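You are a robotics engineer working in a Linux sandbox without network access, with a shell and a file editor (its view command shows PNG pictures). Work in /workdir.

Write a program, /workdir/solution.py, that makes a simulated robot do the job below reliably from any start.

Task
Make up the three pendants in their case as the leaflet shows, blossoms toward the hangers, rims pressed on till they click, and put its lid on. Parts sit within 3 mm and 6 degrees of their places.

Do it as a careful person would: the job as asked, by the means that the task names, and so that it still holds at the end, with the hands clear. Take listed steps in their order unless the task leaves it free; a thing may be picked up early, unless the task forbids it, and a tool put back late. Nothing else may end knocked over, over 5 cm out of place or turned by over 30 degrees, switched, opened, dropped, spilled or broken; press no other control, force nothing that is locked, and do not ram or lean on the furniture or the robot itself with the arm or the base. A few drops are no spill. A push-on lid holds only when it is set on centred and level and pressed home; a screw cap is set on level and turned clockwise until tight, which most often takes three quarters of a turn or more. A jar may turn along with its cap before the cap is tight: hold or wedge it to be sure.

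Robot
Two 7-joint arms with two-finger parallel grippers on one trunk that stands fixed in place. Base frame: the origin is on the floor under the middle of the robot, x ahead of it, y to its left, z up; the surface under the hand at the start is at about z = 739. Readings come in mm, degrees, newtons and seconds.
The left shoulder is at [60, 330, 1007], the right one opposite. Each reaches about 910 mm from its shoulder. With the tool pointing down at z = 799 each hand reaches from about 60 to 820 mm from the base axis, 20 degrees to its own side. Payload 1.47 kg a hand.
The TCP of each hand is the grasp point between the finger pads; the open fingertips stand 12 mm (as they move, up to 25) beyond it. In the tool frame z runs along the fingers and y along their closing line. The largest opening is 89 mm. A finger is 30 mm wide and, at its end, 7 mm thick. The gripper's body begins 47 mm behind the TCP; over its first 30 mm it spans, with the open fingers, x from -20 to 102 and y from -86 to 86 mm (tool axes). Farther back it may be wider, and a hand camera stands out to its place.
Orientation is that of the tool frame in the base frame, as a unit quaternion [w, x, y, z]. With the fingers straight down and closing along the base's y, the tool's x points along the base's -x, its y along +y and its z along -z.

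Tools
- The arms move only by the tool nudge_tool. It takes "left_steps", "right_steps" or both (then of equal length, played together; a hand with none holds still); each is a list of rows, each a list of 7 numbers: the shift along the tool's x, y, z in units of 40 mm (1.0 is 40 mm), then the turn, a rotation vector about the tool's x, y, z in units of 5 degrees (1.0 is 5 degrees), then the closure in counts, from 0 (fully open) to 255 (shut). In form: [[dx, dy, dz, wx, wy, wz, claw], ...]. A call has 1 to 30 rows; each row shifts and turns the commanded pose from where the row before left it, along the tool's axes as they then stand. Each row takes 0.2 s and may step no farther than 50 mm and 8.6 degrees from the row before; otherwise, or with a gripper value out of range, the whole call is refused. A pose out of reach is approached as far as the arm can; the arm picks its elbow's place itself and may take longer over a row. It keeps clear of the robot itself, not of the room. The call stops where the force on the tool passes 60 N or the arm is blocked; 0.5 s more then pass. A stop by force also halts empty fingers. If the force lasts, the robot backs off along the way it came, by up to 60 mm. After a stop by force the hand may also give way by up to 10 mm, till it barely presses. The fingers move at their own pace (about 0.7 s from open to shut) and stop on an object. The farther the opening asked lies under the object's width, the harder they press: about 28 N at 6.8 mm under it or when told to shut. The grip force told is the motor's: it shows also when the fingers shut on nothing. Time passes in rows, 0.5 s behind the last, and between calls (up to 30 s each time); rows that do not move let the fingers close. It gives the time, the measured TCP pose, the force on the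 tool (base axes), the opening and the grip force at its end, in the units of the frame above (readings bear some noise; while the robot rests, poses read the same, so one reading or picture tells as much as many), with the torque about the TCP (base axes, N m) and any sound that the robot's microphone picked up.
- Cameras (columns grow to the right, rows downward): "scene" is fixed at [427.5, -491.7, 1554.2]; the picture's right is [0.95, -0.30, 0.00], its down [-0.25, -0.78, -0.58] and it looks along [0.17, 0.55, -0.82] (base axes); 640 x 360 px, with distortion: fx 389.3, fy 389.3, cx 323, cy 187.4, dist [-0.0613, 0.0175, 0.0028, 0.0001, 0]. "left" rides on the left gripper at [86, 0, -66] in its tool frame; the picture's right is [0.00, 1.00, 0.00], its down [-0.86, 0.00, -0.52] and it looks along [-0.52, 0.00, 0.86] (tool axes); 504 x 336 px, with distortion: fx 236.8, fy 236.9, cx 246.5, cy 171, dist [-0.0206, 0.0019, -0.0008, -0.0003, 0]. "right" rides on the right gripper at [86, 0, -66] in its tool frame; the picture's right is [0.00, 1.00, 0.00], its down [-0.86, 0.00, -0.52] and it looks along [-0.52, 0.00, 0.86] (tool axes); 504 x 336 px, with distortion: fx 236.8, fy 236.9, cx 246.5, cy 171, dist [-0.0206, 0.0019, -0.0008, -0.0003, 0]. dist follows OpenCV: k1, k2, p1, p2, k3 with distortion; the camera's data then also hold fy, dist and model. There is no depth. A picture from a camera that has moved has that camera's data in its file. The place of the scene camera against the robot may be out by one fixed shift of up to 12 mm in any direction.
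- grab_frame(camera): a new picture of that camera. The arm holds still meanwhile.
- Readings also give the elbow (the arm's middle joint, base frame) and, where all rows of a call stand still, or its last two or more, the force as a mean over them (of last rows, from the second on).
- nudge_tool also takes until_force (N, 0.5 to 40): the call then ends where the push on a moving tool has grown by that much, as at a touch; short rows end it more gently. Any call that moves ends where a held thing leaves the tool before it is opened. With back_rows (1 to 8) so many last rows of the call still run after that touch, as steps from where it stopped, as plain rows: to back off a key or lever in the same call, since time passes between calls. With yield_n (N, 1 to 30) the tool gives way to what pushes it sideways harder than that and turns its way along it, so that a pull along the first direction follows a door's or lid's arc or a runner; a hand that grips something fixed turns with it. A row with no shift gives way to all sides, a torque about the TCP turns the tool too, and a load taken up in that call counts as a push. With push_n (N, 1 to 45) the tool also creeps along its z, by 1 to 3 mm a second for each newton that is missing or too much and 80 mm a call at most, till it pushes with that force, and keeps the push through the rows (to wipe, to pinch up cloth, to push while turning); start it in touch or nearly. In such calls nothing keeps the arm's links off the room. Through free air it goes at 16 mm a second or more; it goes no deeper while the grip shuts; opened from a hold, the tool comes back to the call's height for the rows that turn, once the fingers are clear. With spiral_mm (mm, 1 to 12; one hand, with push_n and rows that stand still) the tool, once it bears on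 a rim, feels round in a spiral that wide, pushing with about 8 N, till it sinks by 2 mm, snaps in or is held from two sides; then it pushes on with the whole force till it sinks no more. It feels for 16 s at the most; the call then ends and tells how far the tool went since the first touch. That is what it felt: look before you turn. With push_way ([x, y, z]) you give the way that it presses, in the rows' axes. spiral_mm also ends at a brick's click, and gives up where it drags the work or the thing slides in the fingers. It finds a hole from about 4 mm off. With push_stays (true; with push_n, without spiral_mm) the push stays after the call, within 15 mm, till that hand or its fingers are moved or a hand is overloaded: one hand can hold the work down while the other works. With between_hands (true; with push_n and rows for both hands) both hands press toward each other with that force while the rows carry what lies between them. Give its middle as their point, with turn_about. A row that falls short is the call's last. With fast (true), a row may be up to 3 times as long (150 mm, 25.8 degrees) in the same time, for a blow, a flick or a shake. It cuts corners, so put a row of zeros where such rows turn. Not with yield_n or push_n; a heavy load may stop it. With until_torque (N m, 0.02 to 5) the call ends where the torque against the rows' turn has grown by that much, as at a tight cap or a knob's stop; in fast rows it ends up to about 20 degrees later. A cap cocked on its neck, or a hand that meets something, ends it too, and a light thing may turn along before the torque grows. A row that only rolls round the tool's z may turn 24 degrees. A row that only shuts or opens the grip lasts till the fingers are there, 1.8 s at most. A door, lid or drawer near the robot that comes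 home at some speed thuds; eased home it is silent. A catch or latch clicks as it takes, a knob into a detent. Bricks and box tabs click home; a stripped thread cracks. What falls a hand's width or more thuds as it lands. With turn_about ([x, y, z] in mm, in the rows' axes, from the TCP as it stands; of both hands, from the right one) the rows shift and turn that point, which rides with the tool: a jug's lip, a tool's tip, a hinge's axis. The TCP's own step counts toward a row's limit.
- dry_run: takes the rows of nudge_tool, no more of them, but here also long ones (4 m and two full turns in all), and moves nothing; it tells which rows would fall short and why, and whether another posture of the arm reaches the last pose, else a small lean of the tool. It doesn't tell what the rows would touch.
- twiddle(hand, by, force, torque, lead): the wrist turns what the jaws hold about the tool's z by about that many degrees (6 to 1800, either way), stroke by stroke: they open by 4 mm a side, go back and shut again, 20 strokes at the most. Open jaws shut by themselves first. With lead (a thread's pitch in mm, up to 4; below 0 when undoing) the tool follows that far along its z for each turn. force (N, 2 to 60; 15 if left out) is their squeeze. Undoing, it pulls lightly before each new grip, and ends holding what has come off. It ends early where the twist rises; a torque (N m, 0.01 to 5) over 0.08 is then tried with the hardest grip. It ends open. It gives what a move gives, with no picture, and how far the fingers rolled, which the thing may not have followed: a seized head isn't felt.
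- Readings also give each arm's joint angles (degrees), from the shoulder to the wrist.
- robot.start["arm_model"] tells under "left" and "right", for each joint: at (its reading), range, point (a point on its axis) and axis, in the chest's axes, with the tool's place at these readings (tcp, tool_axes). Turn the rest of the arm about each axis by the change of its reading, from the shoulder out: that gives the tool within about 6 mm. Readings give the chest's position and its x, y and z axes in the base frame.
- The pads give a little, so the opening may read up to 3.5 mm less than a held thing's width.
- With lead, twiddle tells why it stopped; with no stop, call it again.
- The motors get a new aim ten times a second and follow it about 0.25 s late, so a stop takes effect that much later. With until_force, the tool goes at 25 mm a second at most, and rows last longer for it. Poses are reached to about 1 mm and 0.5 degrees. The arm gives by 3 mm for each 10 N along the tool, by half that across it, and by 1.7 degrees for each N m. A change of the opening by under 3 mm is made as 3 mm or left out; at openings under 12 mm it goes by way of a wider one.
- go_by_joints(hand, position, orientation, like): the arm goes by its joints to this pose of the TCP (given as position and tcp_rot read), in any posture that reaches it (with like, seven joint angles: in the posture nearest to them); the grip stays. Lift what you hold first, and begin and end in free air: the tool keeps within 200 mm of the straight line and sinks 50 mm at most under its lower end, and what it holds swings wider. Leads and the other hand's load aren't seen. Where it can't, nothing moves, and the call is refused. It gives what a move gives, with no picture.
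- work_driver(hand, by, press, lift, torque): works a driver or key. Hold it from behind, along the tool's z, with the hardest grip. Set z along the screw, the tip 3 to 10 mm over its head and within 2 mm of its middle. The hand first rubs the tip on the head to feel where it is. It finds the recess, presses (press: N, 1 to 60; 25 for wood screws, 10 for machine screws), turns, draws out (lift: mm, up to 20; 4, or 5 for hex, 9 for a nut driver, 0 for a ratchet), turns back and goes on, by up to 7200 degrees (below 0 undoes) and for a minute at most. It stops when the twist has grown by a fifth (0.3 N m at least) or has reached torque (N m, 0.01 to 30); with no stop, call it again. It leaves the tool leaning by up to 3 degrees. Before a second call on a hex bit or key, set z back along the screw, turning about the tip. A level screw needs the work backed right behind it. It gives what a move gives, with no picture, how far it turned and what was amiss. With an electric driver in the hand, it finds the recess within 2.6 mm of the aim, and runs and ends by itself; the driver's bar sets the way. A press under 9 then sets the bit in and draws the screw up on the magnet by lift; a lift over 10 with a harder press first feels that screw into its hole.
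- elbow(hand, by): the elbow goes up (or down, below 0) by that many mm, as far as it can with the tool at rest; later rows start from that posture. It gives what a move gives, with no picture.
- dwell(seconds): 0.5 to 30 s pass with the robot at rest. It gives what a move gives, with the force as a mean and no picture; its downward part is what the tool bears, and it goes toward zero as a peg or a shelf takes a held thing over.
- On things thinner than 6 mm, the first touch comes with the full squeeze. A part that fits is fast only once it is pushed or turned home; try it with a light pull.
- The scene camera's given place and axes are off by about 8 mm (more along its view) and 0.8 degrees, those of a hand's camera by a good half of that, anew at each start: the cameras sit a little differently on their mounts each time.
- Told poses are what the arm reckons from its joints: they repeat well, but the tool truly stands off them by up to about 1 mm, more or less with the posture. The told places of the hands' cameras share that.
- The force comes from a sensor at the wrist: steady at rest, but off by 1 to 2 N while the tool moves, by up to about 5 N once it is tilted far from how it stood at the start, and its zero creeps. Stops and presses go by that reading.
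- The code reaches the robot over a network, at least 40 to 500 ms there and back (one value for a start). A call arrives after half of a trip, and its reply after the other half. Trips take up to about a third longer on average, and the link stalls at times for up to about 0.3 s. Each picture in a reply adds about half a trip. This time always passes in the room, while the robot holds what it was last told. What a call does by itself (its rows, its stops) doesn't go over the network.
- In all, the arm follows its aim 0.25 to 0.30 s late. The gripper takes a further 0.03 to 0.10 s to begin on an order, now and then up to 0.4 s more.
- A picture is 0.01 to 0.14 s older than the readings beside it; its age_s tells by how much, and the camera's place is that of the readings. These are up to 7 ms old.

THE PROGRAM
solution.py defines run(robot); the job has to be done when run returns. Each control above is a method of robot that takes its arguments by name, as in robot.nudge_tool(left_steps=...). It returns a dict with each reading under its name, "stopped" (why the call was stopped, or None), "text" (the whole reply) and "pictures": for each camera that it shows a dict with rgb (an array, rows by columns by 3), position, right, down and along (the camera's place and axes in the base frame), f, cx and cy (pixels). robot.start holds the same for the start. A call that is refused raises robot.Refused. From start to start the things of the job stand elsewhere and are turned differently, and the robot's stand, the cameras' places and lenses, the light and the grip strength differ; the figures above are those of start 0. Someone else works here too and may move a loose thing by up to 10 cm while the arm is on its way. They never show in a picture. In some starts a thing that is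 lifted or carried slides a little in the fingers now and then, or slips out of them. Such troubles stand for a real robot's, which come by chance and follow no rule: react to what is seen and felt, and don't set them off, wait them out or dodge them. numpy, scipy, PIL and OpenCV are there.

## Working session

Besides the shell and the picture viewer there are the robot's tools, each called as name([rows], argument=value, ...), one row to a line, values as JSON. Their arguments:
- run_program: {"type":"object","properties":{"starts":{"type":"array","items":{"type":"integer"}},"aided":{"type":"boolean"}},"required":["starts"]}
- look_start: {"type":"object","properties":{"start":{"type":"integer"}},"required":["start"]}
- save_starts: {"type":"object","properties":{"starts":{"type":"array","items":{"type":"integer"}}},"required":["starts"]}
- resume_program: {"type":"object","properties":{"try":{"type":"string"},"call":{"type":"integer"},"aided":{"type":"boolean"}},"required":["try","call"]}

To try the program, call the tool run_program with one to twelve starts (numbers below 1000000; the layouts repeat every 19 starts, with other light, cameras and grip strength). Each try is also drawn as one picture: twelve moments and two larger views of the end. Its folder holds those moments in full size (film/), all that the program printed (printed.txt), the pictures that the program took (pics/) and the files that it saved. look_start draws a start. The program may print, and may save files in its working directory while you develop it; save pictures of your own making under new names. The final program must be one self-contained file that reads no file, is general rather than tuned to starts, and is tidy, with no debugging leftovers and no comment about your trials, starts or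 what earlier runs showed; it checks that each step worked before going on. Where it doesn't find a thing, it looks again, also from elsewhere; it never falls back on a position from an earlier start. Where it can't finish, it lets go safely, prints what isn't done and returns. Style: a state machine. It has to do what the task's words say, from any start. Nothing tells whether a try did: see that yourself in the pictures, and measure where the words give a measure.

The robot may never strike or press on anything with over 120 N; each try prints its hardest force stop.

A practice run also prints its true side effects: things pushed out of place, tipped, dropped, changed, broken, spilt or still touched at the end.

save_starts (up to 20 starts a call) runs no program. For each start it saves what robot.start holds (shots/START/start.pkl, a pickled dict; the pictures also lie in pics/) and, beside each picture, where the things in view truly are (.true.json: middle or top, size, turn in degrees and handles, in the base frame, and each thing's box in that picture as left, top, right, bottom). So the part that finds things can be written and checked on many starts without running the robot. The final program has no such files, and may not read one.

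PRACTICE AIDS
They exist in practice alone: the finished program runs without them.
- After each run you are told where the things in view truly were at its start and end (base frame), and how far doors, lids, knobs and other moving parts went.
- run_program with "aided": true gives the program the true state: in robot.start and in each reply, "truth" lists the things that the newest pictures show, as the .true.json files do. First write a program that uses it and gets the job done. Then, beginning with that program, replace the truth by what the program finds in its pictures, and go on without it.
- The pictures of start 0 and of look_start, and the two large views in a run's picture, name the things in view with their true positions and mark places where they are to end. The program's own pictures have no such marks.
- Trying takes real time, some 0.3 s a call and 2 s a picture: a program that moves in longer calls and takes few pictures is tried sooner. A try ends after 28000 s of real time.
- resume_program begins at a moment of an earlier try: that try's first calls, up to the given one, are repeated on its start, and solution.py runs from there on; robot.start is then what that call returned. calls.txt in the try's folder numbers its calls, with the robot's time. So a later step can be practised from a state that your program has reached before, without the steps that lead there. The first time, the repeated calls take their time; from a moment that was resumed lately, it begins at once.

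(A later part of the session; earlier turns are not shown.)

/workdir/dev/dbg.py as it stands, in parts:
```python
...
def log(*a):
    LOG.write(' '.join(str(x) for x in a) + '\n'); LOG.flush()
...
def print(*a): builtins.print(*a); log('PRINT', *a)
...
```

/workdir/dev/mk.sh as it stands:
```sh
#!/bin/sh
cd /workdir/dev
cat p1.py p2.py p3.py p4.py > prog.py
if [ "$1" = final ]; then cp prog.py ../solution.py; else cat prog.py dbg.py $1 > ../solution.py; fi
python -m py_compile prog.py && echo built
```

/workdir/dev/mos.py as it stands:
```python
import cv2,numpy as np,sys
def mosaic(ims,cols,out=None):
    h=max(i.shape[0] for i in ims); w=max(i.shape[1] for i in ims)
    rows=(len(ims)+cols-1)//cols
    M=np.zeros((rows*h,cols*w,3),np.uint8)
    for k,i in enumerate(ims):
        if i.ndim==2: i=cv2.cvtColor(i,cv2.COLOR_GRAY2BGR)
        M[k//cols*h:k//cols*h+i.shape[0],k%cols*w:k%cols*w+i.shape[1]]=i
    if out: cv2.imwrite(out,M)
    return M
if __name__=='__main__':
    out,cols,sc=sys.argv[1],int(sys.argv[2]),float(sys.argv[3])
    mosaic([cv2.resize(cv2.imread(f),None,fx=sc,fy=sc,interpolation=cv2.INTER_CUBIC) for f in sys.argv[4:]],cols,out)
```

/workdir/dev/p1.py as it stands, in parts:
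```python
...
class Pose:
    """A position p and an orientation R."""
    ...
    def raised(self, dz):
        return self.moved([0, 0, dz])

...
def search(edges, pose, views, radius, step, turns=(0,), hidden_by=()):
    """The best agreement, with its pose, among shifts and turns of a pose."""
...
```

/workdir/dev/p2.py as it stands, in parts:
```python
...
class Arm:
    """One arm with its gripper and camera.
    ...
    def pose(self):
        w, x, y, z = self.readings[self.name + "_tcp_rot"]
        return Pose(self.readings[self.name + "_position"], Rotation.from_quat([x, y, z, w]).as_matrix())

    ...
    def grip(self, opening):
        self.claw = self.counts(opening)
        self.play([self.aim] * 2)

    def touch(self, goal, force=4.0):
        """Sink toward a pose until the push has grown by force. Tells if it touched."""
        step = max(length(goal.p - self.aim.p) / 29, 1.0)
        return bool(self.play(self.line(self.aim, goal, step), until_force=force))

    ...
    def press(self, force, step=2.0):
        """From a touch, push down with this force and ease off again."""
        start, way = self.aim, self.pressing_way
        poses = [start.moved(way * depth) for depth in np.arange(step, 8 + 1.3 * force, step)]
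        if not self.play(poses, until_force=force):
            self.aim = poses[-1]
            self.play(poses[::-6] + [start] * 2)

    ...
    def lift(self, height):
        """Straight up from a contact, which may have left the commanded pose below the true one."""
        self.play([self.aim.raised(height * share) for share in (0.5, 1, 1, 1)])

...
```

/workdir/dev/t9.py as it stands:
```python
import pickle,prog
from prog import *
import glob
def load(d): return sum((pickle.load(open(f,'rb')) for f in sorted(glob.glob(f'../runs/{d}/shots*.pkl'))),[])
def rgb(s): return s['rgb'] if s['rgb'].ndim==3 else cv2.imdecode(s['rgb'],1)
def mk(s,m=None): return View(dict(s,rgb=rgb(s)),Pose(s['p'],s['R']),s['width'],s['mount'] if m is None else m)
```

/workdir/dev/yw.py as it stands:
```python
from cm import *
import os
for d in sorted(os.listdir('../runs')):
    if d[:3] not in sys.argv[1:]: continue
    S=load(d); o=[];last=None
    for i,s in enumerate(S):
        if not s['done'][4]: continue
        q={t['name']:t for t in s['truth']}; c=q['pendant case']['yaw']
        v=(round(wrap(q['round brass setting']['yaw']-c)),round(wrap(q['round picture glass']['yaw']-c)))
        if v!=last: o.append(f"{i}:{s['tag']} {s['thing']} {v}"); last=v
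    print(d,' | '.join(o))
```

```bash
cd /workdir/dev; L=../runs/018_start52/log.txt; n=$(grep -n "== look lid" $L | head -1 | cut -d: -f1); sed -n "$((n-3)),\$p" $L | cut -c1-260; ls ../runs/018_start52
```

```text
    TRUE seat-minus-thing oval rim ([-0.1, -0.1], -0.5, 0.0, 'tilt', 0.0, 0) [765.0, 775.0] case [592.0, -27.0, 751.0] -94.0
== choose oval rim
    plan lid right roll 5 grip 105 tilt 18 h 31.8 cost 2.1 turn 180 spot None 
== look lid
    340 691.2 nu r 10  [745.7, -21.4, 846.5] F [0.2, 0.5, 0.0]  w 66.4 q [8, 56, 28, 64, -28, 48, 7]  
    shot 98
    fit look 0.41 [753.09, -18.16, 738.93] yaw 104.2 tilt 0.0 moved [0.15, -0.28, 0.2] 0.0
    ERR look lid ([0.1, -0.2], 0.9, 0.2, 'tilt', 0.0, 0)
== pick lid
    342 693.1 nu r 4  [754.0, -17.5, 819.2] F [0.3, 0.2, 0.1]  w 26.4 q [9, 60, 27, 60, -28, 47, 7]  
    343 699.3 nu r 27 {'until_force': 4.0} [754.5, -17.0, 796.6] F [0.2, 1.0, 3.3] ('T', [-0.05, -0.01, -0.05]) w 26.8 q [9, 62, 26, 60, -28, 45, 7]  
    344 700.6 nu r 3  [753.6, -18.1, 796.7] F [-0.3, 0.6, 0.5]  w 26.4 q [9, 62, 26, 60, -28, 45, 7]  
    345 702.0 nu r 2  [753.6, -18.3, 797.0] F [0.2, 0.1, 0.5]  w 17.6 q [9, 62, 26, 60, -28, 45, 7]  
    346 703.8 nu r 5  [752.5, -18.3, 816.3] F [0.1, 0.2, -1.3]  w 17.6 q [9, 60, 26, 61, -28, 46, 7]  
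    shot 99
    fit refind_held 0.57 [752.35, -18.18, 758.42] yaw 104.2 tilt 0.2 moved [0.17, -0.38, 0.2] -0.0
    fit refind_held 0.5 [752.52, -18.67, 757.03] yaw 104.3 tilt 0.9 moved [-0.36, 1.22, 0.31] 0.1
    fit refind_held 0.51 [752.63, -20.02, 755.42] yaw 104.3 tilt 1.0 moved [0.44, -0.83, 0.2] 0.1
    fit refind_held 0.49 [752.47, -19.28, 753.46] yaw 104.2 tilt 1.3 moved [0.28, 0.61, -0.26] -0.0
    fit refind_held 0.48 [752.12, -18.46, 752.67] yaw 104.2 tilt 0.3 moved [-0.06, 0.04, 0.45] 0.0
    fit refind_held 0.42 [751.8, -17.82, 750.77] yaw 104.2 tilt 0.6 moved [0.32, -0.72, 0.04] 0.0
    ERR held lid excess 0.0 ([0.3, -0.2], 1.4, 0.2, 'tilt', 0.2, 0) [-17.9, -0.2, 55.04]
== aim lid
    348 707.8 nu r 13  [510.7, -45.1, 849.2] F [0.3, 0.3, -1.1]  w 17.6 q [8, 14, 26, 127, -28, 26, 44]  
    shot 100
    fit refind_held 0.56 [509.05, -45.58, 790.1] yaw 88.0 tilt 0.6 moved [-0.36, 0.84, -1.23] 0.0
    fit refind_held 0.56 [509.02, -45.53, 790.04] yaw 88.0 tilt 0.6 moved [0.3, 0.2, 0.21] 0.0
    fit refind_held 0.53 [508.84, -45.27, 789.02] yaw 88.0 tilt 1.0 moved [0.12, -1.64, 0.7] -0.5
    fit refind_held 0.51 [508.79, -43.13, 787.23] yaw 88.0 tilt 0.9 moved [0.07, 0.5, 0.41] 0.0
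    fit refind_held 0.45 [508.64, -45.39, 784.36] yaw 88.0 tilt 0.5 moved [-0.08, -0.37, -0.97] 0.1
    fit refind_held 0.45 [508.61, -45.38, 784.26] yaw 88.1 tilt 0.6 moved [-0.1, 0.34, 0.43] 0.1
    fit refind_case 0.57 [593.38, -26.83, 738.78] yaw -93.9 tilt 0.0 moved [-0.11, 0.15, 0.03] 0.1
    fit refind_case 0.57 [593.38, -26.83, 738.78] yaw -93.9 tilt 0.0 moved [-0.11, 0.15, 0.03] 0.1
    ERR held lid excess 0.0 ([0.8, -0.6], 1.1, 0.0, 'tilt', 0.6, 1) [-19.37, 0.14, 55.86]
    goal [593.38, -26.83, 754.49] tool [595.68, -26.33, 813.57]
== insert lid
    350 711.4 nu r 11  [596.3, -25.6, 827.2] F [-0.6, -1.0, 4.5]  w 17.6 q [12, 30, 21, 107, -32, 31, 44]  
    351 713.2 nu r 18 {'until_force': 4.0} [596.6, -25.6, 827.2] F [0.5, 0.0, 0.5] ('T', [0.02, 0.08, -0.01]) w 17.6 q [12, 30, 21, 107, -32, 31, 44] stopped in row 5 (right hand): the force on the tool changed by as much as was asked; the commanded pose now l
    352 714.8 nu r 9 {'until_force': 8} [594.9, -25.9, 827.0] F [-0.1, 0.3, 0.4] ('T', [-0.05, 0.05, -0.06]) w 17.6 q [12, 30, 21, 108, -32, 31, 44] stopped in row 5 (right hand): the force on the tool changed by as much as was asked; the commanded pose now li
    353 725.4 nu r 6 {'push_n': 10, 'spiral_mm': 2.5} [589.9, -25.7, 822.4] F [-0.5, 0.6, 0.1] ('T', [-0.05, -0.02, -0.03]) w 17.6 q [12, 30, 20, 109, -32, 30, 44] stopped in row 6 (right hand): it sank and bears again, or is held from two sides; the commanded
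    354 726.7 nu r 2  [590.0, -25.8, 822.4] F [0.1, 0.3, -0.1]  w 26.0 q [12, 30, 20, 109, -32, 30, 44]  
    355 728.3 nu r 4  [590.5, -25.9, 846.0] F [0.1, 0.0, -0.1]  w 26.0 q [11, 27, 22, 108, -29, 33, 42]  
== check lid
    356 729.6 nu r 3  [577.1, 3.8, 857.1] F [0.3, 0.2, 0.1]  w 66.0 q [14, 27, 22, 106, -29, 35, 45]  
    shot 101
    358 731.5 nu r 4  [588.3, -59.0, 855.8] F [0.0, -0.2, 0.0]  w 66.0 q [7, 23, 22, 113, -26, 31, 37]  
    shot 102
    fit check 0.48 [593.66, -28.97, 755.28] yaw 87.5 tilt 2.1 moved [0.98, -1.44, 0.79] -0.1
    ERR check lid ([4.8, -2.9], -2.2, -0.5, 'tilt', 2.1, 4)
    REL [-2.1, -0.4, 0.8] 1.4 tilt 2.1
    TRUE seat-minus-thing lid ([4.0, -1.0], -3.8, -2.0, 'tilt', 0.0, 4) [754.0, 809.0] case [592.0, -27.0, 751.0] -94.0
== choose lid
== finish lid
    360 733.5 nu r 4  [588.1, -58.5, 929.0] F [0.1, 0.0, -0.2]  w 66.0 q [5, 17, 26, 109, -19, 41, 32]  
    361 735.5 go r 0  [330.0, -470.1, 979.3] F [0.1, 0.1, 0.4]  w 66.0 q [-26, -34, -1, 145, 0, 68, 0]  
PRINT The pendants are made up and the lid is on.
calls.txt
film
film.png
log.txt
pics
printed.txt
shots0.pkl
shots1.pkl
solution.py
```

```bash
cd /workdir/dev; cat sh.py; python sh.py 018_start52 2 99 100 101 102
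```

```text
import sys
from t9 import *
from mos import mosaic
S=load(sys.argv[1]); ims=[]
for i in sys.argv[3:]:
    s=S[int(i)]; im=rgb(s)[...,::-1].copy(); cv2.putText(im,f"{i} {s['tag']} {s['thing']}",(4,330),0,0.5,(0,255,255),1); ims.append(im)
mosaic(ims,int(sys.argv[2]),'/workdir/view/a.png')
```

View /workdir/view/a.png

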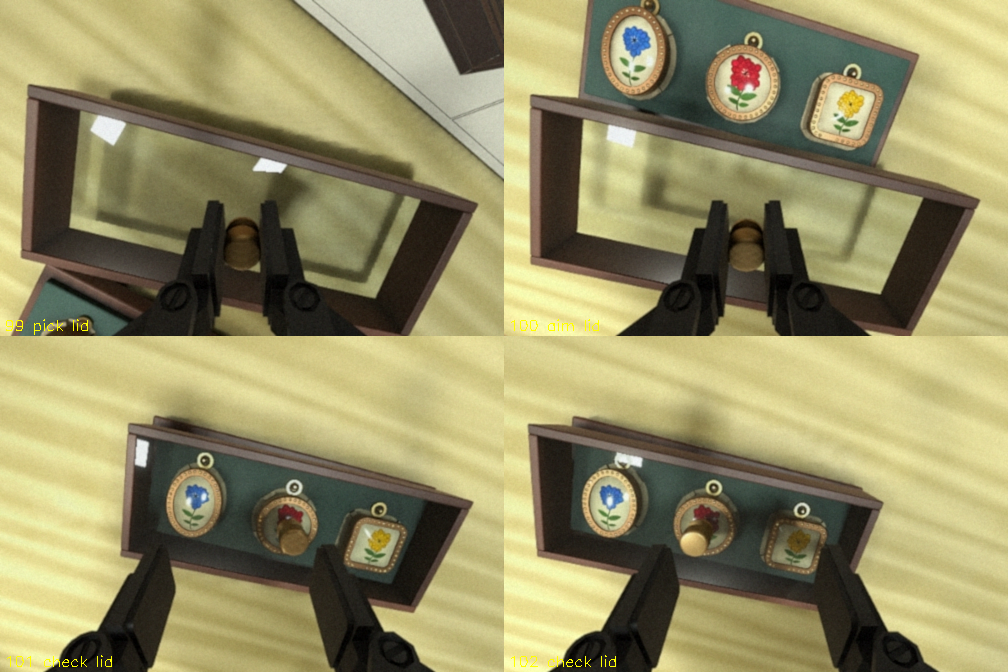

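```bash
cd /workdir/dev; cat > li.py <<'E'
import sys,glob,re,numpy as np
for f in sorted(glob.glob('/workdir/runs/%s_start*/log.txt'%sys.argv[1])):
    L=open(f).read().split('\n')
    for i,l in enumerate(L):
        if l.startswith('== insert lid'):
            m=re.search(r'tool (\[.*?\])',L[i-1])
            if not m: continue
            t=np.array(eval(m.group(1))); out=[]
            for k in L[i+1:i+30]:
                m=re.search(r"(until_force': [\d.]+|spiral_mm).*?\} (\[.*?\])",k)
                if m: out.append((m.group(1)[-3:],np.round(np.array(eval(m.group(2)))-t,1).tolist()))
                if 'fit check' in k: out.append(k.split()[2])
                if 'REL' in k: out.append(k.strip())
                if 'TRUE seat' in k: out.append(k[29:75]); break
                if 'PRINT' in k: out.append(k[:40]); break
            print(f.split('/')[3],*out)
E
python li.py '0[01]*' | sed "s/[',]//g" | cut -c1-250
```

```text
009_start3 (4.0 [-0.7 -0.4 1.3]) (: 8 [-0.8 -0.6 1.3]) ( 25 [-1.2 -1.0 -1.0]) (4.0 [0.2 -0.5 14.2]) ( 40 [-0.2 -1.0 14.2]) 0.61  ([0.0 1.0] -0.8 0.0 tilt 0.0 0) [762.
009_start4 (4.0 [0.2 -0.5 1.0]) (: 8 [-0.3 -0.5 1.1]) ( 25 [-0.6 -0.5 1.1]) (4.0 [-0.7 -0.3 16.6]) ( 40 [-0.6 -0.4 16.6]) 0.57  ([0.0 0.0] -0.7 -0.0 tilt 0.0 0) [754
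009_start5 (4.0 [0.8 0.1 1.2]) (: 8 [-0.3 -0.2 1.0]) ( 25 [0.1 -0.3 -0.7]) (4.0 [1.8 1.3 8.7]) ( 40 [-1.7 1.4 -1.3]) 0.31  ([0.0 1.0] -0.3 0.0 tilt 0.0 0) [750.
010_start26 (4.0 [0.4 0.0 0.6]) (: 8 [-0.5 0.6 0.8]) ( 15 [-0.4 0.5 0.8]) 0.64 REL [-0.1 -0.2 0.9] -0.2 tilt 0.5  ([0.0 0.0] -0.2 0.0 tilt 0.0 0) [752.
010_start28 (4.0 [0.9 -0.4 0.4]) (: 8 [0.1 -0.2 0.5]) ( 15 [0.1 -0.3 0.5]) 0.62 REL [-0.9 -0.2 1.1] -0.1 tilt 0.8  ([0.0 0.0] -0.6 0.0 tilt 0.0 0) [749.
014_start12 (4.0 [0.7 -0.7 0.8]) (: 8 [-0.1 -0.3 0.9]) ( 15 [0.0 -0.5 0.9]) 0.6 REL [-0.6 -0.5 1.1] 0.0 tilt 0.1  ([0.0 1.0] 0.2 0.0 tilt 0.0 0) [762.0
014_start17 (4.0 [0.1 0.0 0.6]) (: 8 [0.1 -0.1 0.6]) ( 15 [-0.3 -0.4 -1.3]) 0.45 PRINT check: the lid does not seem to si
015_start11 (4.0 [-0.1 -0.2 7.5]) (: 8 [-1.2 0.5 4.7]) (_mm [-4.2 8.3 3.4]) 0.38 PRINT check: the lid does not seem to si
015_start16 (4.0 [-0.4 -0.5 1.0]) (: 8 [-0.5 -0.8 0.8]) ( 15 [-0.2 -0.5 0.7]) 0.6 REL [0.6 0.0 1.0] -0.1 tilt 0.1  ([-1.0 0.0] -0.2 0.0 tilt 0.0 0) [758
015_start2 (4.0 [0.5 -0.2 0.4]) (: 8 [-0.4 0.3 0.5]) ( 15 [-0.4 0.2 0.5]) 0.56 REL [0.0 0.2 0.9] -0.0 tilt 0.2  ([-1.0 0.0] -0.1 -1.0 tilt 0.0 0) [76
015_start6 (4.0 [-0.7 -0.5 0.6]) (: 8 [-0.8 -0.5 0.6]) ( 15 [-0.9 -0.4 0.6]) 0.63 REL [-0.2 -0.1 0.7] -0.2 tilt 0.4  ([0.0 0.0] -0.2 0.0 tilt 0.0 0) [749.
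018_start39 (4.0 [0.3 0.2 0.5]) (: 8 [-0.3 -0.3 0.4]) ( 15 [-0.4 -0.4 0.3]) 0.63 REL [-0.3 -0.2 0.6] 0.1 tilt 0.7  ([0.0 1.0] -0.6 0.0 tilt 0.0 0) [764.
018_start43 (4.0 [0.7 0.3 0.5]) (: 8 [0.2 0.0 0.5]) ( 15 [-0.3 0.0 0.6]) 0.61 REL [0.0 0.1 0.7] 0.2 tilt 0.5  ([0.0 0.0] 0.3 0.0 tilt 0.0 0) [750.0
018_start46 (4.0 [0.6 -0.5 0.6]) (: 8 [0.1 -0.7 0.6]) ( 15 [-0.3 -0.9 0.5]) 0.63 REL [-0.3 0.1 0.7] 0.0 tilt 0.4  ([0.0 0.0] -0.2 0.0 tilt 0.0 0) [756.
018_start48 (4.0 [-0.0 0.6 0.5]) (: 8 [0.1 -0.0 0.0]) ( 15 [0.1 -0.0 0.0]) 0.53 REL [0.3 -0.0 0.5] 0.3 tilt 0.2  ([0.0 -1.0] -0.3 0.0 tilt 0.0 0) [757
018_start52 (4.0 [0.9 0.7 13.6]) (: 8 [-0.8 0.4 13.4]) (_mm [-5.8 0.6 8.8]) 0.48 REL [-2.1 -0.4 0.8] 1.4 tilt 2.1  ([4.0 -1.0] -3.8 -2.0 tilt 0.0 4) [75
018_start56 (4.0 [0.5 -0.2 0.4]) (: 8 [-0.1 0.2 0.1]) ( 15 [-0.4 0.3 0.1]) 0.66 REL [0.3 -0.1 0.7] -0.2 tilt 0.5  ([0.0 0.0] -0.2 0.0 tilt 0.0 0) [759.
```

```bash
cd /workdir/dev; cat > ../solution.py <<'E'
def run(robot):
    for cam in ("right","scene"):
        o=robot.grab_frame(camera=cam)
        print(o['right_position'],o['right_tcp_rot'],o['right_wrist_force'],o['right_torque'])
        for t in o['truth']:
            if 'lid' in t['name'] or 'case' in t['name']: print(t)
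E
grep -n -E "^ *(348|349|350|351) " ../runs/018_start52/calls.txt | cut -c1-200; python yw.py 018
```

```text
348:348 707.8 s nudge_tool
349:349 708.0 s grab_frame
350:350 711.4 s nudge_tool
351:351 713.2 s nudge_tool
018_start39 58:look square glass (0, 0) | 71:check round rim (0, -1)
018_start43 67:look square glass (0, 0) | 81:check round rim (1, 1)
018_start46 59:look square glass (0, 1) | 75:hunt square glass (1, 1) | 97:check round rim (-2, -6)
018_start48 65:look square glass (0, 0) | 89:check oval rim (-1, 0) | 94:check round rim (0, 1)
018_start52 74:look square glass (1, 0)
018_start56 91:look round rim (0, 1) | 94:check round rim (-2, 0) | 99:check square rim (-1, 1)
```

resume_program(try="018_start52", call=350, aided=true)

```text
start 52: the program crashed; ended at 712 s after 1 calls; force stops 0; side effects: pd lid is still touched; picture: runs/019_start52/film.png
truly, at the start (base frame, mm): pendant case middle [592.0, -27.0, 751.0], turned -94.0 degrees; oval brass setting middle [467.0, -7.0, 742.0], turned 132.0 degrees; oval picture glass middle [420.0, -178.0, 744.0], turned 70.0 degrees; round brass setting middle [468.0, -88.0, 742.0], turned -107.0 degrees; round picture glass middle [849.0, 178.0, 744.0], turned -5.0 degrees; square brass setting middle [690.0, 227.0, 742.0], turned 132.0 degrees; square picture glass middle [494.0, 71.0, 744.0], turned 164.0 degrees; glazed case lid middle [753.0, -18.0, 763.0], turned -76.0 degrees; oval bronze rim middle [705.0, -188.0, 743.0], turned -134.0 degrees; round bronze rim middle [628.0, -322.0, 743.0], turned 109.0 degrees; square bronze rim middle [422.0, 180.0, 743.0], turned 176.0 degrees; blue painted pane middle [583.0, -459.0, 788.0], turned -96.0 degrees; purple painted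 pane middle [543.0, -455.0, 788.0], turned -96.0 degrees; red painted pane middle [624.0, -464.0, 788.0], turned -96.0 degrees; yellow painted pane middle [664.0, -468.0, 788.0], turned -96.0 degrees; pane rack middle [604.0, -462.0, 751.0], turned -96.0 degrees
truly, at the end (base frame, mm): pendant case middle [592.0, -27.0, 751.0], turned -94.0 degrees; oval brass setting middle [597.0, 42.0, 764.0], turned -94.0 degrees; oval picture glass middle [591.0, 42.0, 770.0], turned -94.0 degrees; round brass setting middle [592.0, -27.0, 764.0], turned -93.0 degrees; round picture glass middle [586.0, -27.0, 770.0], turned -94.0 degrees; square brass setting middle [589.0, -96.0, 764.0], turned -93.0 degrees; square picture glass middle [582.0, -96.0, 770.0], turned -93.0 degrees; glazed case lid middle [593.0, -26.0, 784.0], turned -91.0 degrees; oval bronze rim middle [591.0, 43.0, 770.0], turned -94.0 degrees; round bronze rim middle [586.0, -27.0, 770.0], turned 136.0 degrees; square bronze rim middle [582.0, -96.0, 770.0], turned 177.0 degrees; pendant leaflet middle [963.0, -63.0, 871.0], turned -96.0 degrees; brown carton right bottom flap middle [610.0, 644.0, 743.0], turned to -0.0 degrees (shut 90.0, open 0.0); brown carton back bottom flap middle [609.0, 675.0, 749.0], turned to 0.0 degrees (shut 90.0, open 0.0); purple painted pane middle [543.0, -455.0, 788.0], turned -96.0 degrees; blue painted pane middle [583.0, -459.0, 788.0], turned -96.0 degrees
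truly, parts that move: brown carton right bottom flap turns from 90 (shut) to 0 (open) degrees: -0 at the start, -0 to -0 on the way, -0 at the end; brown carton right wall turns from 90 (shut) to 0 (open) degrees: 2 at the start, 2 to 2 on the way, 2 at the end; brown carton back bottom flap turns from 90 (shut) to 0 (open) degrees: 0 at the start, 0 to 0 on the way, 0 at the end
Traceback (most recent call last):
  File "solution.py", line 4, in run
    print(o['right_position'],o['right_tcp_rot'],o['right_wrist_force'],o['right_torque'])
          ~^^^^^^^^^^^^^^^^^^
KeyError: 'right_position'
```

```bash
cd /workdir/dev; ./mk.sh; L=../runs/018_start46/log.txt; n=$(grep -n "== look round rim" $L | head -1 | cut -d: -f1); sed -n "$((n-2)),$((n+62))p" $L | grep -v refind_held | cut -c1-230; grep -n PRINT $L; python sh.py 018_start46 2 94 95 96 97
```

```text
built
== choose oval rim
    plan round rim right roll -1 grip -165 tilt 0 h 3.2 cost 0.0 turn 90 spot None 
== look round rim
    332 618.6 nu l 5  [611.3, -57.7, 931.5] F [0.6, 0.5, 0.2]  w 66.0 q [27, 46, 15, 56, -11, 78, 57]  
    333 621.3 go l 0  [329.5, 470.4, 981.1] F [0.4, -0.3, 0.2]  w 66.0 q [-26, -34, -1, 145, 0, 69, 0]  
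    334 624.3 nu r 12  [502.4, -202.0, 815.9] F [0.6, 0.2, -0.5]  w 66.8 q [-4, 13, 20, 130, -7, 38, 6]  
    shot 94
    ident [535.0, -194.0, 741.0] so27 sr29 ss23 go11 gr12 gs 9 ro35 rr48 rs28
    fit look 0.41 [534.61, -193.39, 741.04] yaw 0.0 tilt 0.0 moved [-0.03, 0.01, -0.04] 0.0
    ERR look round rim ([-0.4, 0.6], 0.0, 0.0, 'tilt', 0.0, 0)
== pick round rim
    336 626.6 nu r 6  [534.5, -193.0, 776.6] F [0.8, 0.1, -0.4]  w 51.6 q [-2, 23, 18, 123, -12, 36, 9]  
    337 630.1 nu r 17 {'until_force': 4.0} [535.3, -193.0, 763.7] F [0.7, 0.3, 0.1] ('T', [-0.06, 0.09, 0.02]) w 51.6 q [-1, 25, 17, 123, -13, 34, 10] stopped in row 15 (right hand): the force on the tool changed by as much as was
    338 631.3 nu r 3  [535.2, -192.8, 767.8] F [0.6, 0.3, -0.5]  w 51.6 q [-1, 24, 18, 123, -12, 34, 10]  
    339 633.1 nu r 2  [535.3, -192.8, 767.8] F [0.5, 0.5, -0.4]  w 43.2 q [-1, 24, 18, 123, -12, 35, 10]  
    340 634.8 nu r 5  [534.7, -193.0, 788.0] F [0.5, 0.2, -0.7]  w 43.2 q [-2, 22, 18, 123, -11, 37, 9]  
    shot 95
    ERR held round rim excess 0.2 ([0.0, -0.5], 0.3, -0.0, 'tilt', 0.2, 0) [-0.8, 0.41, 26.7]
== aim round rim
    342 637.5 nu r 9  [610.7, -104.4, 821.3] F [0.7, 0.2, -0.4]  w 43.2 q [5, 35, 21, 95, -15, 52, 2]  
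    shot 96
    fit refind_case 0.61 [656.05, -79.55, 741.17] yaw -74.8 tilt 0.0 moved [0.17, 0.12, -0.06] 0.2
    fit refind_case 0.61 [656.05, -79.55, 741.17] yaw -74.8 tilt 0.0 moved [0.17, 0.12, -0.06] 0.2
    fit aim 0.38 [650.44, -81.26, 761.87] yaw -76.2 tilt 0.0 moved [-0.2, -0.25, 0.04] -1.3
    ERR held round rim excess 0.2 ([-0.1, 0.2], 0.3, 0.0, 'tilt', 0.4, 0) [-0.83, 0.03, 26.96]
    goal [650.44, -81.26, 766.14] tool [651.37, -80.78, 793.09]
== insert round rim
    344 640.4 nu r 9  [651.4, -80.8, 799.9] F [0.6, -0.1, -0.3]  w 43.2 q [9, 46, 19, 80, -16, 57, 2]  
    345 643.4 nu r 12 {'until_force': 4.0} [651.8, -80.4, 793.7] F [0.4, 0.3, 0.3] ('T', [-0.05, 0.08, 0.01]) w 43.2 q [10, 47, 19, 80, -16, 56, 2] stopped in row 12 (right hand): the force on the tool changed by as much as was as
    346 645.1 nu r 9 {'until_force': 8} [651.5, -80.8, 793.6] F [0.1, 0.1, 0.7] ('T', [-0.04, 0.03, 0.02]) w 43.2 q [9, 46, 19, 81, -16, 56, 2] stopped in row 5 (right hand): the force on the tool changed by as much as was asked; 
    347 648.4 nu r 20 {'until_force': 25} [651.2, -80.5, 792.5] F [1.1, 0.7, 0.6] ('T', [-0.07, 0.05, 0.02]) w 43.2 q [10, 46, 18, 81, -16, 56, 2] stopped in row 14 (right hand): the force on the tool changed by as much as was ask
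      HEARD snap
    348 649.6 nu r 2  [650.7, -80.9, 792.1] F [0.7, 0.2, -0.3]  w 51.6 q [9, 47, 19, 80, -16, 56, 1]  
    349 651.1 nu r 4  [651.1, -81.1, 816.5] F [0.7, 0.8, -0.6]  w 51.6 q [9, 45, 19, 80, -15, 59, 1]  
== check round rim
    350 652.5 nu r 4  [604.8, -71.6, 822.4] F [0.8, 0.0, -0.2]  w 66.4 q [9, 37, 20, 92, -14, 54, 4]  
    shot 97
    352 654.0 nu r 4  [637.3, -125.9, 822.2] F [0.4, 0.4, -0.5]  w 66.4 q [4, 38, 19, 89, -14, 55, -3]  
    shot 98
    fit refind_case 0.61 [656.16, -79.52, 741.26] yaw -74.8 tilt 0.0 moved [0.11, 0.02, 0.04] -0.0
    fit refind_case 0.61 [656.16, -79.52, 741.26] yaw -74.8 tilt 0.0 moved [0.11, 0.02, 0.04] -0.0
    fit check 0.5 [650.29, -80.99, 766.15] yaw 15.2 tilt 0.8 moved [0.24, 0.0, -0.08] 0.0
    ERR check round rim ([-0.7, 0.0], 0.2, -0.0, 'tilt', 0.8, 0)
    REL [-0.4, 0.1, -0.1] 0.0 tilt 0.8
    TRUE seat-minus-thing round rim ([-0.4, -0.4], -0.0, -0.0, 'tilt', 0.0, 0) [766.0, 775.0] case [656.0, -80.0, 754.0] -75.0
== choose round rim
    plan square rim right roll -6 grip 180 tilt 0 h 3.2 cost 0.1 turn 180 spot None 
== look square rim
    354 657.3 nu r 10  [528.9, 109.2, 814.5] F [0.4, 0.3, -0.1]  w 66.4 q [28, 45, 21, 80, -18, 59, 16]  
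    shot 99
    ident [557.0, 130.0, 742.0] so24 sr22 ss35 go 8 gr 8 gs13 ro31 rr31 rs56
    fit look 0.46 [557.74, 130.19, 741.31] yaw 38.5 tilt 0.0 moved [0.05, 0.0, -0.21] 0.1
    ERR look square rim ([-0.3, 0.2], 0.3, 1.5, 'tilt', 0.0, 0)
470:PRINT look: the square glass is not where it was
605:PRINT aim: something slipped out of the right hand
891:PRINT look: the lid is not where it was
1031:PRINT The pendants are made up and the lid is on.
```

View /workdir/view/a.png

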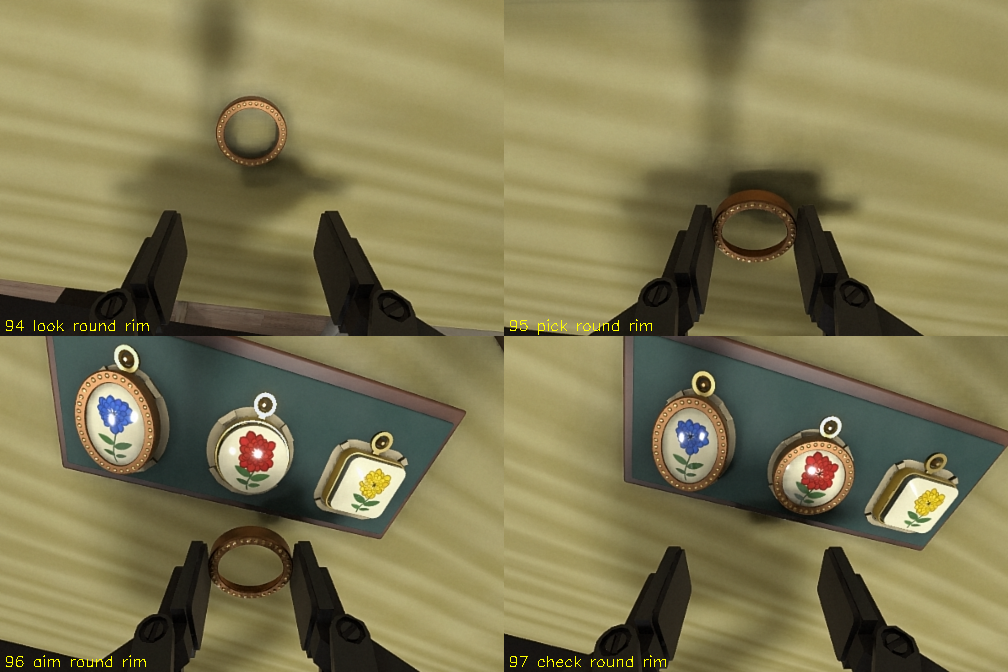

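```bash
cd /workdir/dev; cat yw.py; cat > yw2.py <<'E'
import sys,glob,pickle,numpy as np
def wrap(a,p=360): return (a+p/2)%p-p/2
rows=[]
for d in sorted(glob.glob('/workdir/runs/0*_start*')):
    S=[]
    for f in sorted(glob.glob(d+'/shots*.pkl')): S+=pickle.load(open(f,'rb'))
    for i,s in enumerate(S):
        if i and s.get('tag')=='check' and s.get('thing')=='round rim' and S[i-1]['tag']=='aim':
            def g(s):
                T={t['name']:t for t in s['truth']}; c=T['pendant case']['yaw']
                return [int(wrap(T[n]['yaw']-c)) for n in('round brass setting','round picture glass','round bronze rim')]
            a,b=g(S[i-1]),g(s)
            R=S[i-1]['R']; T={t['name']:t for t in s['truth']}
            ty=wrap(np.degrees(np.arctan2(-R[0,1],R[1,1]))-T['pendant case']['yaw'])
            print(d.split('/')[-1],a,b,'d',[y-x for x,y in zip(a,b)],'rim-glass before',a[2]-a[1],'after',b[2]-b[1],'rim-set after',b[2]-b[0],'tool',round(ty), s['hand'])
            rows.append(a+b)
r=np.array(rows)
for N in range(8,66):
    z=[abs(np.exp(1j*np.radians(N*(r[:,i]-r[:,j]))).mean()) for i,j in((5,4),(5,3))]
    d=r[:,4]-r[:,1]; c=abs(((d-d.mean())*np.exp(1j*np.radians(N*(r[:,2]-r[:,1])))).mean())/d.std()
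    if max(z)>0.35 or c>0.35: print(N,np.round(z,2),round(c,2))
E
python yw2.py
```

```text
from cm import *
import os
for d in sorted(os.listdir('../runs')):
    if d[:3] not in sys.argv[1:]: continue
    S=load(d); o=[];last=None
    for i,s in enumerate(S):
        if not s['done'][4]: continue
        q={t['name']:t for t in s['truth']}; c=q['pendant case']['yaw']
        v=(round(wrap(q['round brass setting']['yaw']-c)),round(wrap(q['round picture glass']['yaw']-c)))
        if v!=last: o.append(f"{i}:{s['tag']} {s['thing']} {v}"); last=v
    print(d,' | '.join(o))
010_start26 [0, -1, 64] [-3, -3, 64] d [-3, -2, 0] rim-glass before 65 after 67 rim-set after 67 tool -46 right
010_start28 [0, 0, -106] [-1, -1, -107] d [-1, -1, -1] rim-glass before -106 after -106 rim-set after -106 tool 135 right
015_start11 [0, 1, -149] [0, 1, -149] d [0, 0, 0] rim-glass before -150 after -150 rim-set after -149 tool 149 left
015_start16 [0, 0, 174] [0, 1, 174] d [0, 1, 0] rim-glass before 174 after 173 rim-set after 174 tool -30 right
015_start6 [0, -1, -43] [1, 1, -39] d [1, 2, 4] rim-glass before -42 after -40 rim-set after -40 tool -60 right
018_start39 [0, 0, 91] [0, -1, 91] d [0, -1, 0] rim-glass before 91 after 92 rim-set after 91 tool -45 right
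018_start43 [0, 0, -163] [1, 1, -162] d [1, 1, 1] rim-glass before -163 after -163 rim-set after -163 tool -105 left
018_start46 [1, 1, 147] [-2, -6, 150] d [-3, -7, 3] rim-glass before 146 after 156 rim-set after 152 tool -75 right
018_start48 [-1, 0, -150] [0, 1, -150] d [1, 1, 0] rim-glass before -150 after -151 rim-set after -150 tool -136 right
018_start52 [1, 0, -131] [1, 0, -130] d [0, 0, 1] rim-glass before -131 after -130 rim-set after -131 tool -60 right
018_start56 [0, 1, 174] [-2, 0, 174] d [-2, -1, 0] rim-glass before 173 after 174 rim-set after 176 tool -121 left
9 [0.23 0.18] 0.41
13 [0.52 0.56] 0.25
17 [0.48 0.56] 0.19
18 [0.49 0.5 ] 0.44
19 [0.4  0.34] 0.34
20 [0.54 0.52] 0.47
24 [0.22 0.32] 0.37
26 [0.23 0.13] 0.42
27 [0.53 0.45] 0.18
30 [0.42 0.55] 0.41
31 [0.54 0.47] 0.44
32 [0.44 0.45] 0.46
33 [0.56 0.59] 0.34
39 [0.37 0.26] 0.29
40 [0.57 0.37] 0.23
41 [0.34 0.15] 0.36
42 [0.09 0.47] 0.17
43 [0.07 0.38] 0.35
44 [0.57 0.26] 0.19
45 [0.29 0.06] 0.42
47 [0.11 0.49] 0.42
49 [0.47 0.33] 0.32
50 [0.3  0.49] 0.09
53 [0.28 0.17] 0.51
54 [0.13 0.06] 0.39
55 [0.37 0.45] 0.21
56 [0.25 0.36] 0.17
57 [0.36 0.31] 0.25
58 [0.57 0.39] 0.42
59 [0.38 0.26] 0.44
60 [0.31 0.6 ] 0.45
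61 [0.49 0.21] 0.19
62 [0.48 0.16] 0.27
64 [0.39 0.34] 0.25
```

```bash
cd /workdir/dev; cat > ex1.py <<'E'

def show(arm, tag):
    o = arm.robot.grab_frame(camera=arm.name); T = {t['name']: t for t in o['truth']}
    print(tag, np.round(arm.pose.p, 1), round(arm.pose.yaw, 1), arm.readings[arm.name + '_wrist_force'], arm.heard, [(T[n]['centre'], T[n]['yaw'], T[n]['tilt']) for n in ('round brass setting', 'round picture glass', 'round bronze rim') if n in T])
def run(robot):
    rd = dict(robot.start); rd.setdefault('arm_model', {h: {'point': [[60, y, 0]]} for h, y in (('left', 330), ('right', -330))})
    arm = Arm(robot, 'right', rd); arm.claw = 255
    tool = Pose([651.37, -80.78, 793.09], arm.pose.R)
    show(arm, 'start')
    arm.touch(tool.raised(-4)); show(arm, 'touch')
    arm.press(8); show(arm, 'p8')
    arm.press(25); show(arm, 'p25')
    arm.grip(arm.opening + 8); show(arm, 'open')
    arm.lift(24); show(arm, 'lift')
E
cat p1.py p2.py ex1.py > ../solution.py
```

```text
(no output)
```

resume_program(try="018_start46", call=344, aided=true)

```text
start 46: the program ran to its end; ended at 651 s after 11 calls; force stops 0; side effects: none; picture: runs/020_start46/film.png
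truly, at the start (base frame, mm): pendant case middle [656.0, -80.0, 754.0], turned -75.0 degrees; oval brass setting middle [759.0, 262.0, 745.0], turned -88.0 degrees; oval picture glass middle [500.0, -268.0, 747.0], turned -12.0 degrees; round brass setting middle [770.0, -245.0, 745.0], turned -103.0 degrees; round picture glass middle [490.0, 224.0, 747.0], turned 61.0 degrees; square brass setting middle [761.0, 134.0, 745.0], turned 9.0 degrees; square picture glass middle [693.0, 140.0, 747.0], turned 165.0 degrees; glazed case lid middle [817.0, -82.0, 764.0], turned -98.0 degrees; oval bronze rim middle [534.0, 14.0, 746.0], turned 70.0 degrees; round bronze rim middle [535.0, -194.0, 746.0], turned 57.0 degrees; square bronze rim middle [558.0, 130.0, 746.0], turned -143.0 degrees
truly, at the end (base frame, mm): pendant case middle [656.0, -80.0, 754.0], turned -75.0 degrees; oval brass setting middle [640.0, -16.0, 766.0], turned -76.0 degrees; oval picture glass middle [634.0, -17.0, 771.0], turned -76.0 degrees; round brass setting middle [657.0, -79.0, 766.0], turned -77.0 degrees; round picture glass middle [651.0, -81.0, 771.0], turned -87.0 degrees; square brass setting middle [674.0, -143.0, 766.0], turned -75.0 degrees; square picture glass middle [668.0, -145.0, 771.0], turned -75.0 degrees; glazed case lid middle [817.0, -82.0, 764.0], turned -98.0 degrees; oval bronze rim middle [634.0, -17.0, 771.0], turned 104.0 degrees; round bronze rim middle [651.0, -81.0, 771.0], turned 75.0 degrees; square bronze rim middle [558.0, 130.0, 746.0], turned -143.0 degrees; brown carton right bottom flap middle [527.0, 624.0, 746.0], turned to -0.0 degrees (shut 90.0, open 0.0); brown carton back bottom flap middle [520.0, 654.0, 752.0], turned to 0.0 degrees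 (shut 90.0, open 0.0); pendant leaflet middle [1011.0, -2.0, 874.0], turned -85.0 degrees; pane rack middle [735.0, -462.0, 754.0], turned -85.0 degrees; brown carton right wall middle [611.0, 631.0, 746.0], turned to 2.0 degrees (shut 90.0, open 0.0)
truly, parts that move: brown carton right bottom flap turns from 90 (shut) to 0 (open) degrees: -0 at the start, -0 to -0 on the way, -0 at the end; brown carton back bottom flap turns from 90 (shut) to 0 (open) degrees: 0 at the start, 0 to 0 on the way, 0 at the end; brown carton right wall turns from 90 (shut) to 0 (open) degrees: 2 at the start, 2 to 2 on the way, 2 at the end; brown carton back wall turns from 90 (shut) to 0 (open) degrees: 178 at the start, 178 to 178 on the way, 178 at the end; brown carton right top flap turns from 90 (shut) to 0 (open) degrees: -0 at the start, -0 to -0 on the way, -0 at the end; brown carton back top flap turns from 90 (shut) to 0 (open) degrees: 0 at the start, 0 to 0 on the way, 0 at the end
start [651.4 -80.7 800. ] -149.7 [0.6, -0.1, -0.3]  [([657.0, -80.0, 766.0], -74.0, 0), ([651.0, -83.0, 771.0], -74.0, 0), ([651.0, -81.0, 779.0], 75.0, 1)]
touch [651.3 -81.  793.8] -149.7 [0.7, 0.7, -0.1]  [([657.0, -80.0, 766.0], -77.0, 0), ([651.0, -81.0, 771.0], -87.0, 0), ([651.0, -81.0, 772.0], 75.0, 1)]
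p8 [651.8 -80.9 793.6] -149.8 [0.3, 0.1, 0.5]  [([657.0, -80.0, 766.0], -77.0, 0), ([651.0, -81.0, 771.0], -87.0, 0), ([651.0, -81.0, 772.0], 75.0, 0)]
p25 [651.2 -80.7 792.5] -149.9 [0.0, 0.3, 1.6] snap [([657.0, -79.0, 766.0], -77.0, 0), ([651.0, -81.0, 771.0], -87.0, 0), ([651.0, -81.0, 771.0], 75.0, 0)]
open [651.  -80.6 791.9] -149.9 [0.5, 0.5, -0.2] snap [([657.0, -79.0, 766.0], -77.0, 0), ([651.0, -81.0, 771.0], -87.0, 0), ([651.0, -81.0, 771.0], 75.0, 0)]
lift [650.9 -80.8 816.2] -149.9 [0.8, 0.6, -0.4] snap [([657.0, -79.0, 766.0], -77.0, 0), ([651.0, -81.0, 771.0], -87.0, 0), ([651.0, -81.0, 771.0], 75.0, 0)]
```

```bash
cd /workdir/dev; L=../runs/018_start46/log.txt; n=$(grep -n "== look round glass" $L | head -1 | cut -d: -f1); sed -n "$((n-2)),$((n+56))p" $L | grep -v "refind_held" | cut -c1-200; grep -A14 "== check round glass" ../runs/01*/log.txt | grep -E "REL|TRUE" | cut -c8-160
```

```text
== choose oval glass
    plan round glass right roll 83 grip -105 tilt 0 h 3.2 cost 3.2 turn 0 spot None 
== look round glass
    177 329.0 nu r 22  [513.6, 199.7, 815.2] F [0.4, -0.2, -0.3]  w 65.6 q [38, 60, 24, 54, -22, 70, -77]  
    shot 54
    ident [489.0, 224.0, 742.0] so13 sr17 ss11 go32 gr58 gs29 ro15 rr18 rs13
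    fit look 0.55 [489.61, 224.17, 742.1] yaw 61.2 tilt 0.0 moved [-0.05, 0.08, 0.25] -0.3
    ERR look round glass ([-0.4, 0.2], 1.1, 0.2, 'tilt', 0.0, 0)
== pick round glass
    179 331.0 nu r 5  [489.3, 223.8, 781.0] F [0.4, -0.1, -0.3]  w 44.8 q [41, 63, 24, 53, -23, 67, -75]  
    180 335.5 nu r 20 {'until_force': 4.0} [489.3, 224.0, 764.8] F [0.5, -0.3, 0.6] ('T', [0.02, 0.1, 0.01]) w 44.8 q [41, 65, 23, 53, -23, 66, -75] stopped in row 20 (right hand): the force on the to
    181 336.7 nu r 3  [489.3, 223.9, 768.6] F [0.4, -0.3, 0.3]  w 44.8 q [41, 64, 24, 53, -23, 66, -75]  
    182 337.9 nu r 2  [489.4, 223.9, 768.7] F [0.7, 0.1, -0.1]  w 35.2 q [41, 64, 24, 53, -23, 66, -75]  
    183 339.6 nu r 5  [489.4, 223.6, 788.7] F [0.6, -0.1, -0.4]  w 35.2 q [41, 63, 24, 53, -23, 68, -75]  
    shot 55
    ERR held round glass excess 0.1 ([-0.8, -0.1], 0.8, 0.2, 'tilt', 0.2, 0) [0.38, 0.1, 26.92]
== aim round glass
    185 345.2 nu r 24  [605.0, -80.9, 820.7] F [0.4, -0.1, -0.4]  w 35.2 q [26, 34, -1, 94, 1, 52, 24]  
    shot 56
    fit refind_case 0.63 [655.62, -79.64, 741.22] yaw -74.8 tilt 0.0 moved [-0.19, 0.02, -0.01] 0.1
    fit refind_case 0.63 [655.62, -79.64, 741.22] yaw -74.8 tilt 0.0 moved [-0.19, 0.02, -0.01] 0.1
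    fit aim 0.52 [650.1, -81.19, 761.91] yaw -74.7 tilt 0.0 moved [-0.12, -0.08, 0.03] 0.1
    ERR held round glass excess 0.1 ([-0.2, -0.2], 0.7, -0.7, 'tilt', 0.2, 0) [-0.18, 0.16, 26.99]
    goal [650.1, -81.19, 765.31] tool [650.24, -80.87, 792.3]
== insert round glass
    187 348.1 nu r 9  [650.2, -80.9, 799.9] F [0.4, -0.1, -0.5]  w 35.2 q [24, 44, -1, 81, 1, 55, 22]  
    188 350.6 nu r 12 {'until_force': 4.0} [650.9, -80.4, 794.4] F [0.5, -0.3, 0.4] ('T', [0.06, 0.09, 0.01]) w 35.2 q [24, 45, -1, 81, 1, 54, 22] stopped in row 10 (right hand): the force on the tool
    189 352.3 nu r 9 {'until_force': 8} [650.3, -80.9, 794.1] F [0.0, -0.1, 0.2] ('T', [-0.01, 0.05, 0.02]) w 35.2 q [24, 44, -1, 82, 1, 53, 22] stopped in row 5 (right hand): the force on the tool ch
    190 354.0 nu r 2  [650.5, -80.9, 794.2] F [0.4, 0.1, -0.4]  w 42.8 q [24, 44, -1, 82, 1, 54, 21]  
    191 355.5 nu r 4  [650.1, -80.7, 817.6] F [0.4, 0.0, -0.5]  w 42.8 q [24, 42, -1, 81, 1, 57, 22]  
== check round glass
    192 356.9 nu r 4  [616.0, -49.6, 822.4] F [0.5, -0.2, -0.3]  w 66.0 q [27, 38, -1, 87, 1, 55, 26]  
    shot 57
    194 358.5 nu r 4  [616.7, -113.5, 822.5] F [0.4, 0.3, -0.2]  w 66.0 q [23, 34, -2, 95, 1, 51, 20]  
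    shot 58
    fit refind_case 0.64 [655.7, -79.73, 741.35] yaw -74.8 tilt 0.0 moved [0.08, -0.1, 0.12] 0.0
    fit refind_case 0.64 [655.7, -79.73, 741.35] yaw -74.8 tilt 0.0 moved [0.08, -0.1, 0.12] 0.0
    fit check 0.6 [649.73, -80.68, 766.23] yaw -74.4 tilt 1.8 moved [0.14, -0.18, 0.79] 0.4
    ERR check round glass ([-0.1, 0.3], 0.2, -0.4, 'tilt', 1.8, 0)
    REL [-0.6, -0.4, 0.8] 0.4 tilt 1.8
    TRUE seat-minus-thing round glass ([0.6, -0.4], -0.9, -1.0, 'tilt', 0.0, 0) [766.0, 777.0] case [656.0, -80.0, 754.0] -75.0
== choose round glass
    plan square glass left roll 2 grip 0 tilt 0 h 0.8 cost 0.0 turn 0.0 spot [505.0, 200.0, 741.0] 
== look square glass
    196 362.6 nu r 5  [616.8, -113.1, 931.8] F [0.2, 0.2, -0.5]  w 66.0 q [23, 26, -2, 88, 1, 66, 20]  
    197 365.4 go r 0  [330.8, -470.2, 981.3] F [0.5, 0.3, -0.2]  w 66.0 q [-26, -34, -1, 145, 0, 69, 0]  
    198 369.1 nu l 15  [659.1, 148.4, 814.1] F [-0.1, 0.3, 0.4]  w 66.0 q [3, 41, 18, 86, -15, 56, 10]  
/010_start26/log.txt-    REL [-0.5, -1.1, 0.1] -0.3 tilt 2.4
/010_start26/log.txt-    TRUE seat-minus-thing round glass ([0.4, -1.0], 0.1, 0.0, 'tilt', 0.0, 0) [761.0, 772.0] case [577.0, 13.0, 749.0] -90.0
/010_start28/log.txt-    REL [-0.2, -0.7, 0.3] -0.2 tilt 2.2
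/010_start28/log.txt-    TRUE seat-minus-thing round glass ([-1.2, 0.4], 0.1, 0.0, 'tilt', 0.0, 0) [758.0, 770.0] case [623.0, 34.0, 746.0] 84.0
/011_start12/log.txt-    REL [0.4, 0.3, 0.8] 0.2 tilt 1.2
/011_start12/log.txt-    TRUE seat-minus-thing round glass ([0.7, -0.2], -0.2, -1.0, 'tilt', 0.0, 0) [772.0, 783.0] case [574.0, 18.0, 760.0] 98.0
/014_start16/log.txt-    REL [0.4, -0.4, 0.9] -0.2 tilt 1.7
/014_start16/log.txt-    TRUE seat-minus-thing round glass ([0.4, -0.2], -0.3, 0.0, 'tilt', 0.0, 0) [768.0, 780.0] case [480.0, -144.0, 755.0] -130.0
/014_start17/log.txt-    REL [-0.4, -0.1, 0.7] 0.1 tilt 2.0
/014_start17/log.txt-    TRUE seat-minus-thing round glass ([-0.7, -0.9], 0.0, 0.0, 'tilt', 0.0, 0) [766.0, 778.0] case [567.0, -2.0, 754.0] -81.0
/015_start16/log.txt-    REL [-0.4, -1.1, 0.4] 0.1 tilt 2.1
/015_start16/log.txt-    TRUE seat-minus-thing round glass ([0.4, -0.2], -0.3, 0.0, 'tilt', 0.0, 0) [768.0, 780.0] case [480.0, -144.0, 755.0] -130.0
/015_start2/log.txt-    REL [0.0, -0.8, 0.6] -0.2 tilt 0.8
/015_start2/log.txt-    TRUE seat-minus-thing round glass ([0.3, -0.3], -0.7, 0.0, 'tilt', 0.0, 0) [773.0, 784.0] case [477.0, -192.0, 761.0] -87.0
/015_start6/log.txt-    REL [-0.4, 0.4, 0.9] 0.4 tilt 1.8
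/015_start6/log.txt-    TRUE seat-minus-thing round glass ([-0.6, -0.1], 0.1, -1.0, 'tilt', 0.0, 0) [758.0, 770.0] case [568.0, 23.0, 746.0] -89.0
/018_start39/log.txt-    REL [-0.0, -1.1, 0.3] -0.3 tilt 2.7
/018_start39/log.txt-    TRUE seat-minus-thing round glass ([0.2, -0.1], 0.0, 0.0, 'tilt', 0.0, 0) [773.0, 785.0] case [602.0, -7.0, 761.0] -89.0
/018_start43/log.txt-    REL [-0.2, -0.7, 0.6] -0.3 tilt 1.6
/018_start43/log.txt-    TRUE seat-minus-thing round glass ([0.2, 0.1], -0.1, 0.0, 'tilt', 0.0, 0) [760.0, 772.0] case [625.0, 47.0, 748.0] -91.0
/018_start46/log.txt-    REL [-0.6, -0.4, 0.8] 0.4 tilt 1.8
/018_start46/log.txt-    TRUE seat-minus-thing round glass ([0.6, -0.4], -0.9, -1.0, 'tilt', 0.0, 0) [766.0, 777.0] case [656.0, -80.0, 754.0] -75.0
/018_start48/log.txt-    REL [-0.2, 0.2, 0.9] 0.1 tilt 1.1
/018_start48/log.txt-    TRUE seat-minus-thing round glass ([0.3, -0.3], -0.0, 0.0, 'tilt', 0.0, 0) [766.0, 778.0] case [554.0, -8.0, 754.0] -18.0
/018_start52/log.txt-    REL [0.2, -0.1, 0.6] -0.4 tilt 2.4
/018_start52/log.txt-    TRUE seat-minus-thing round glass ([0.1, 0.4], -0.4, 0.0, 'tilt', 0.0, 0) [764.0, 776.0] case [592.0, -27.0, 751.0] -94.0
/018_start56/log.txt-    REL [-0.0, -0.4, 0.5] 1.4 tilt 2.0
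/018_start56/log.txt-    TRUE seat-minus-thing round glass ([-0.6, -0.3], -0.9, -1.0, 'tilt', 0.0, 0) [769.0, 780.0] case [644.0, 131.0, 757.0] -87.0
```

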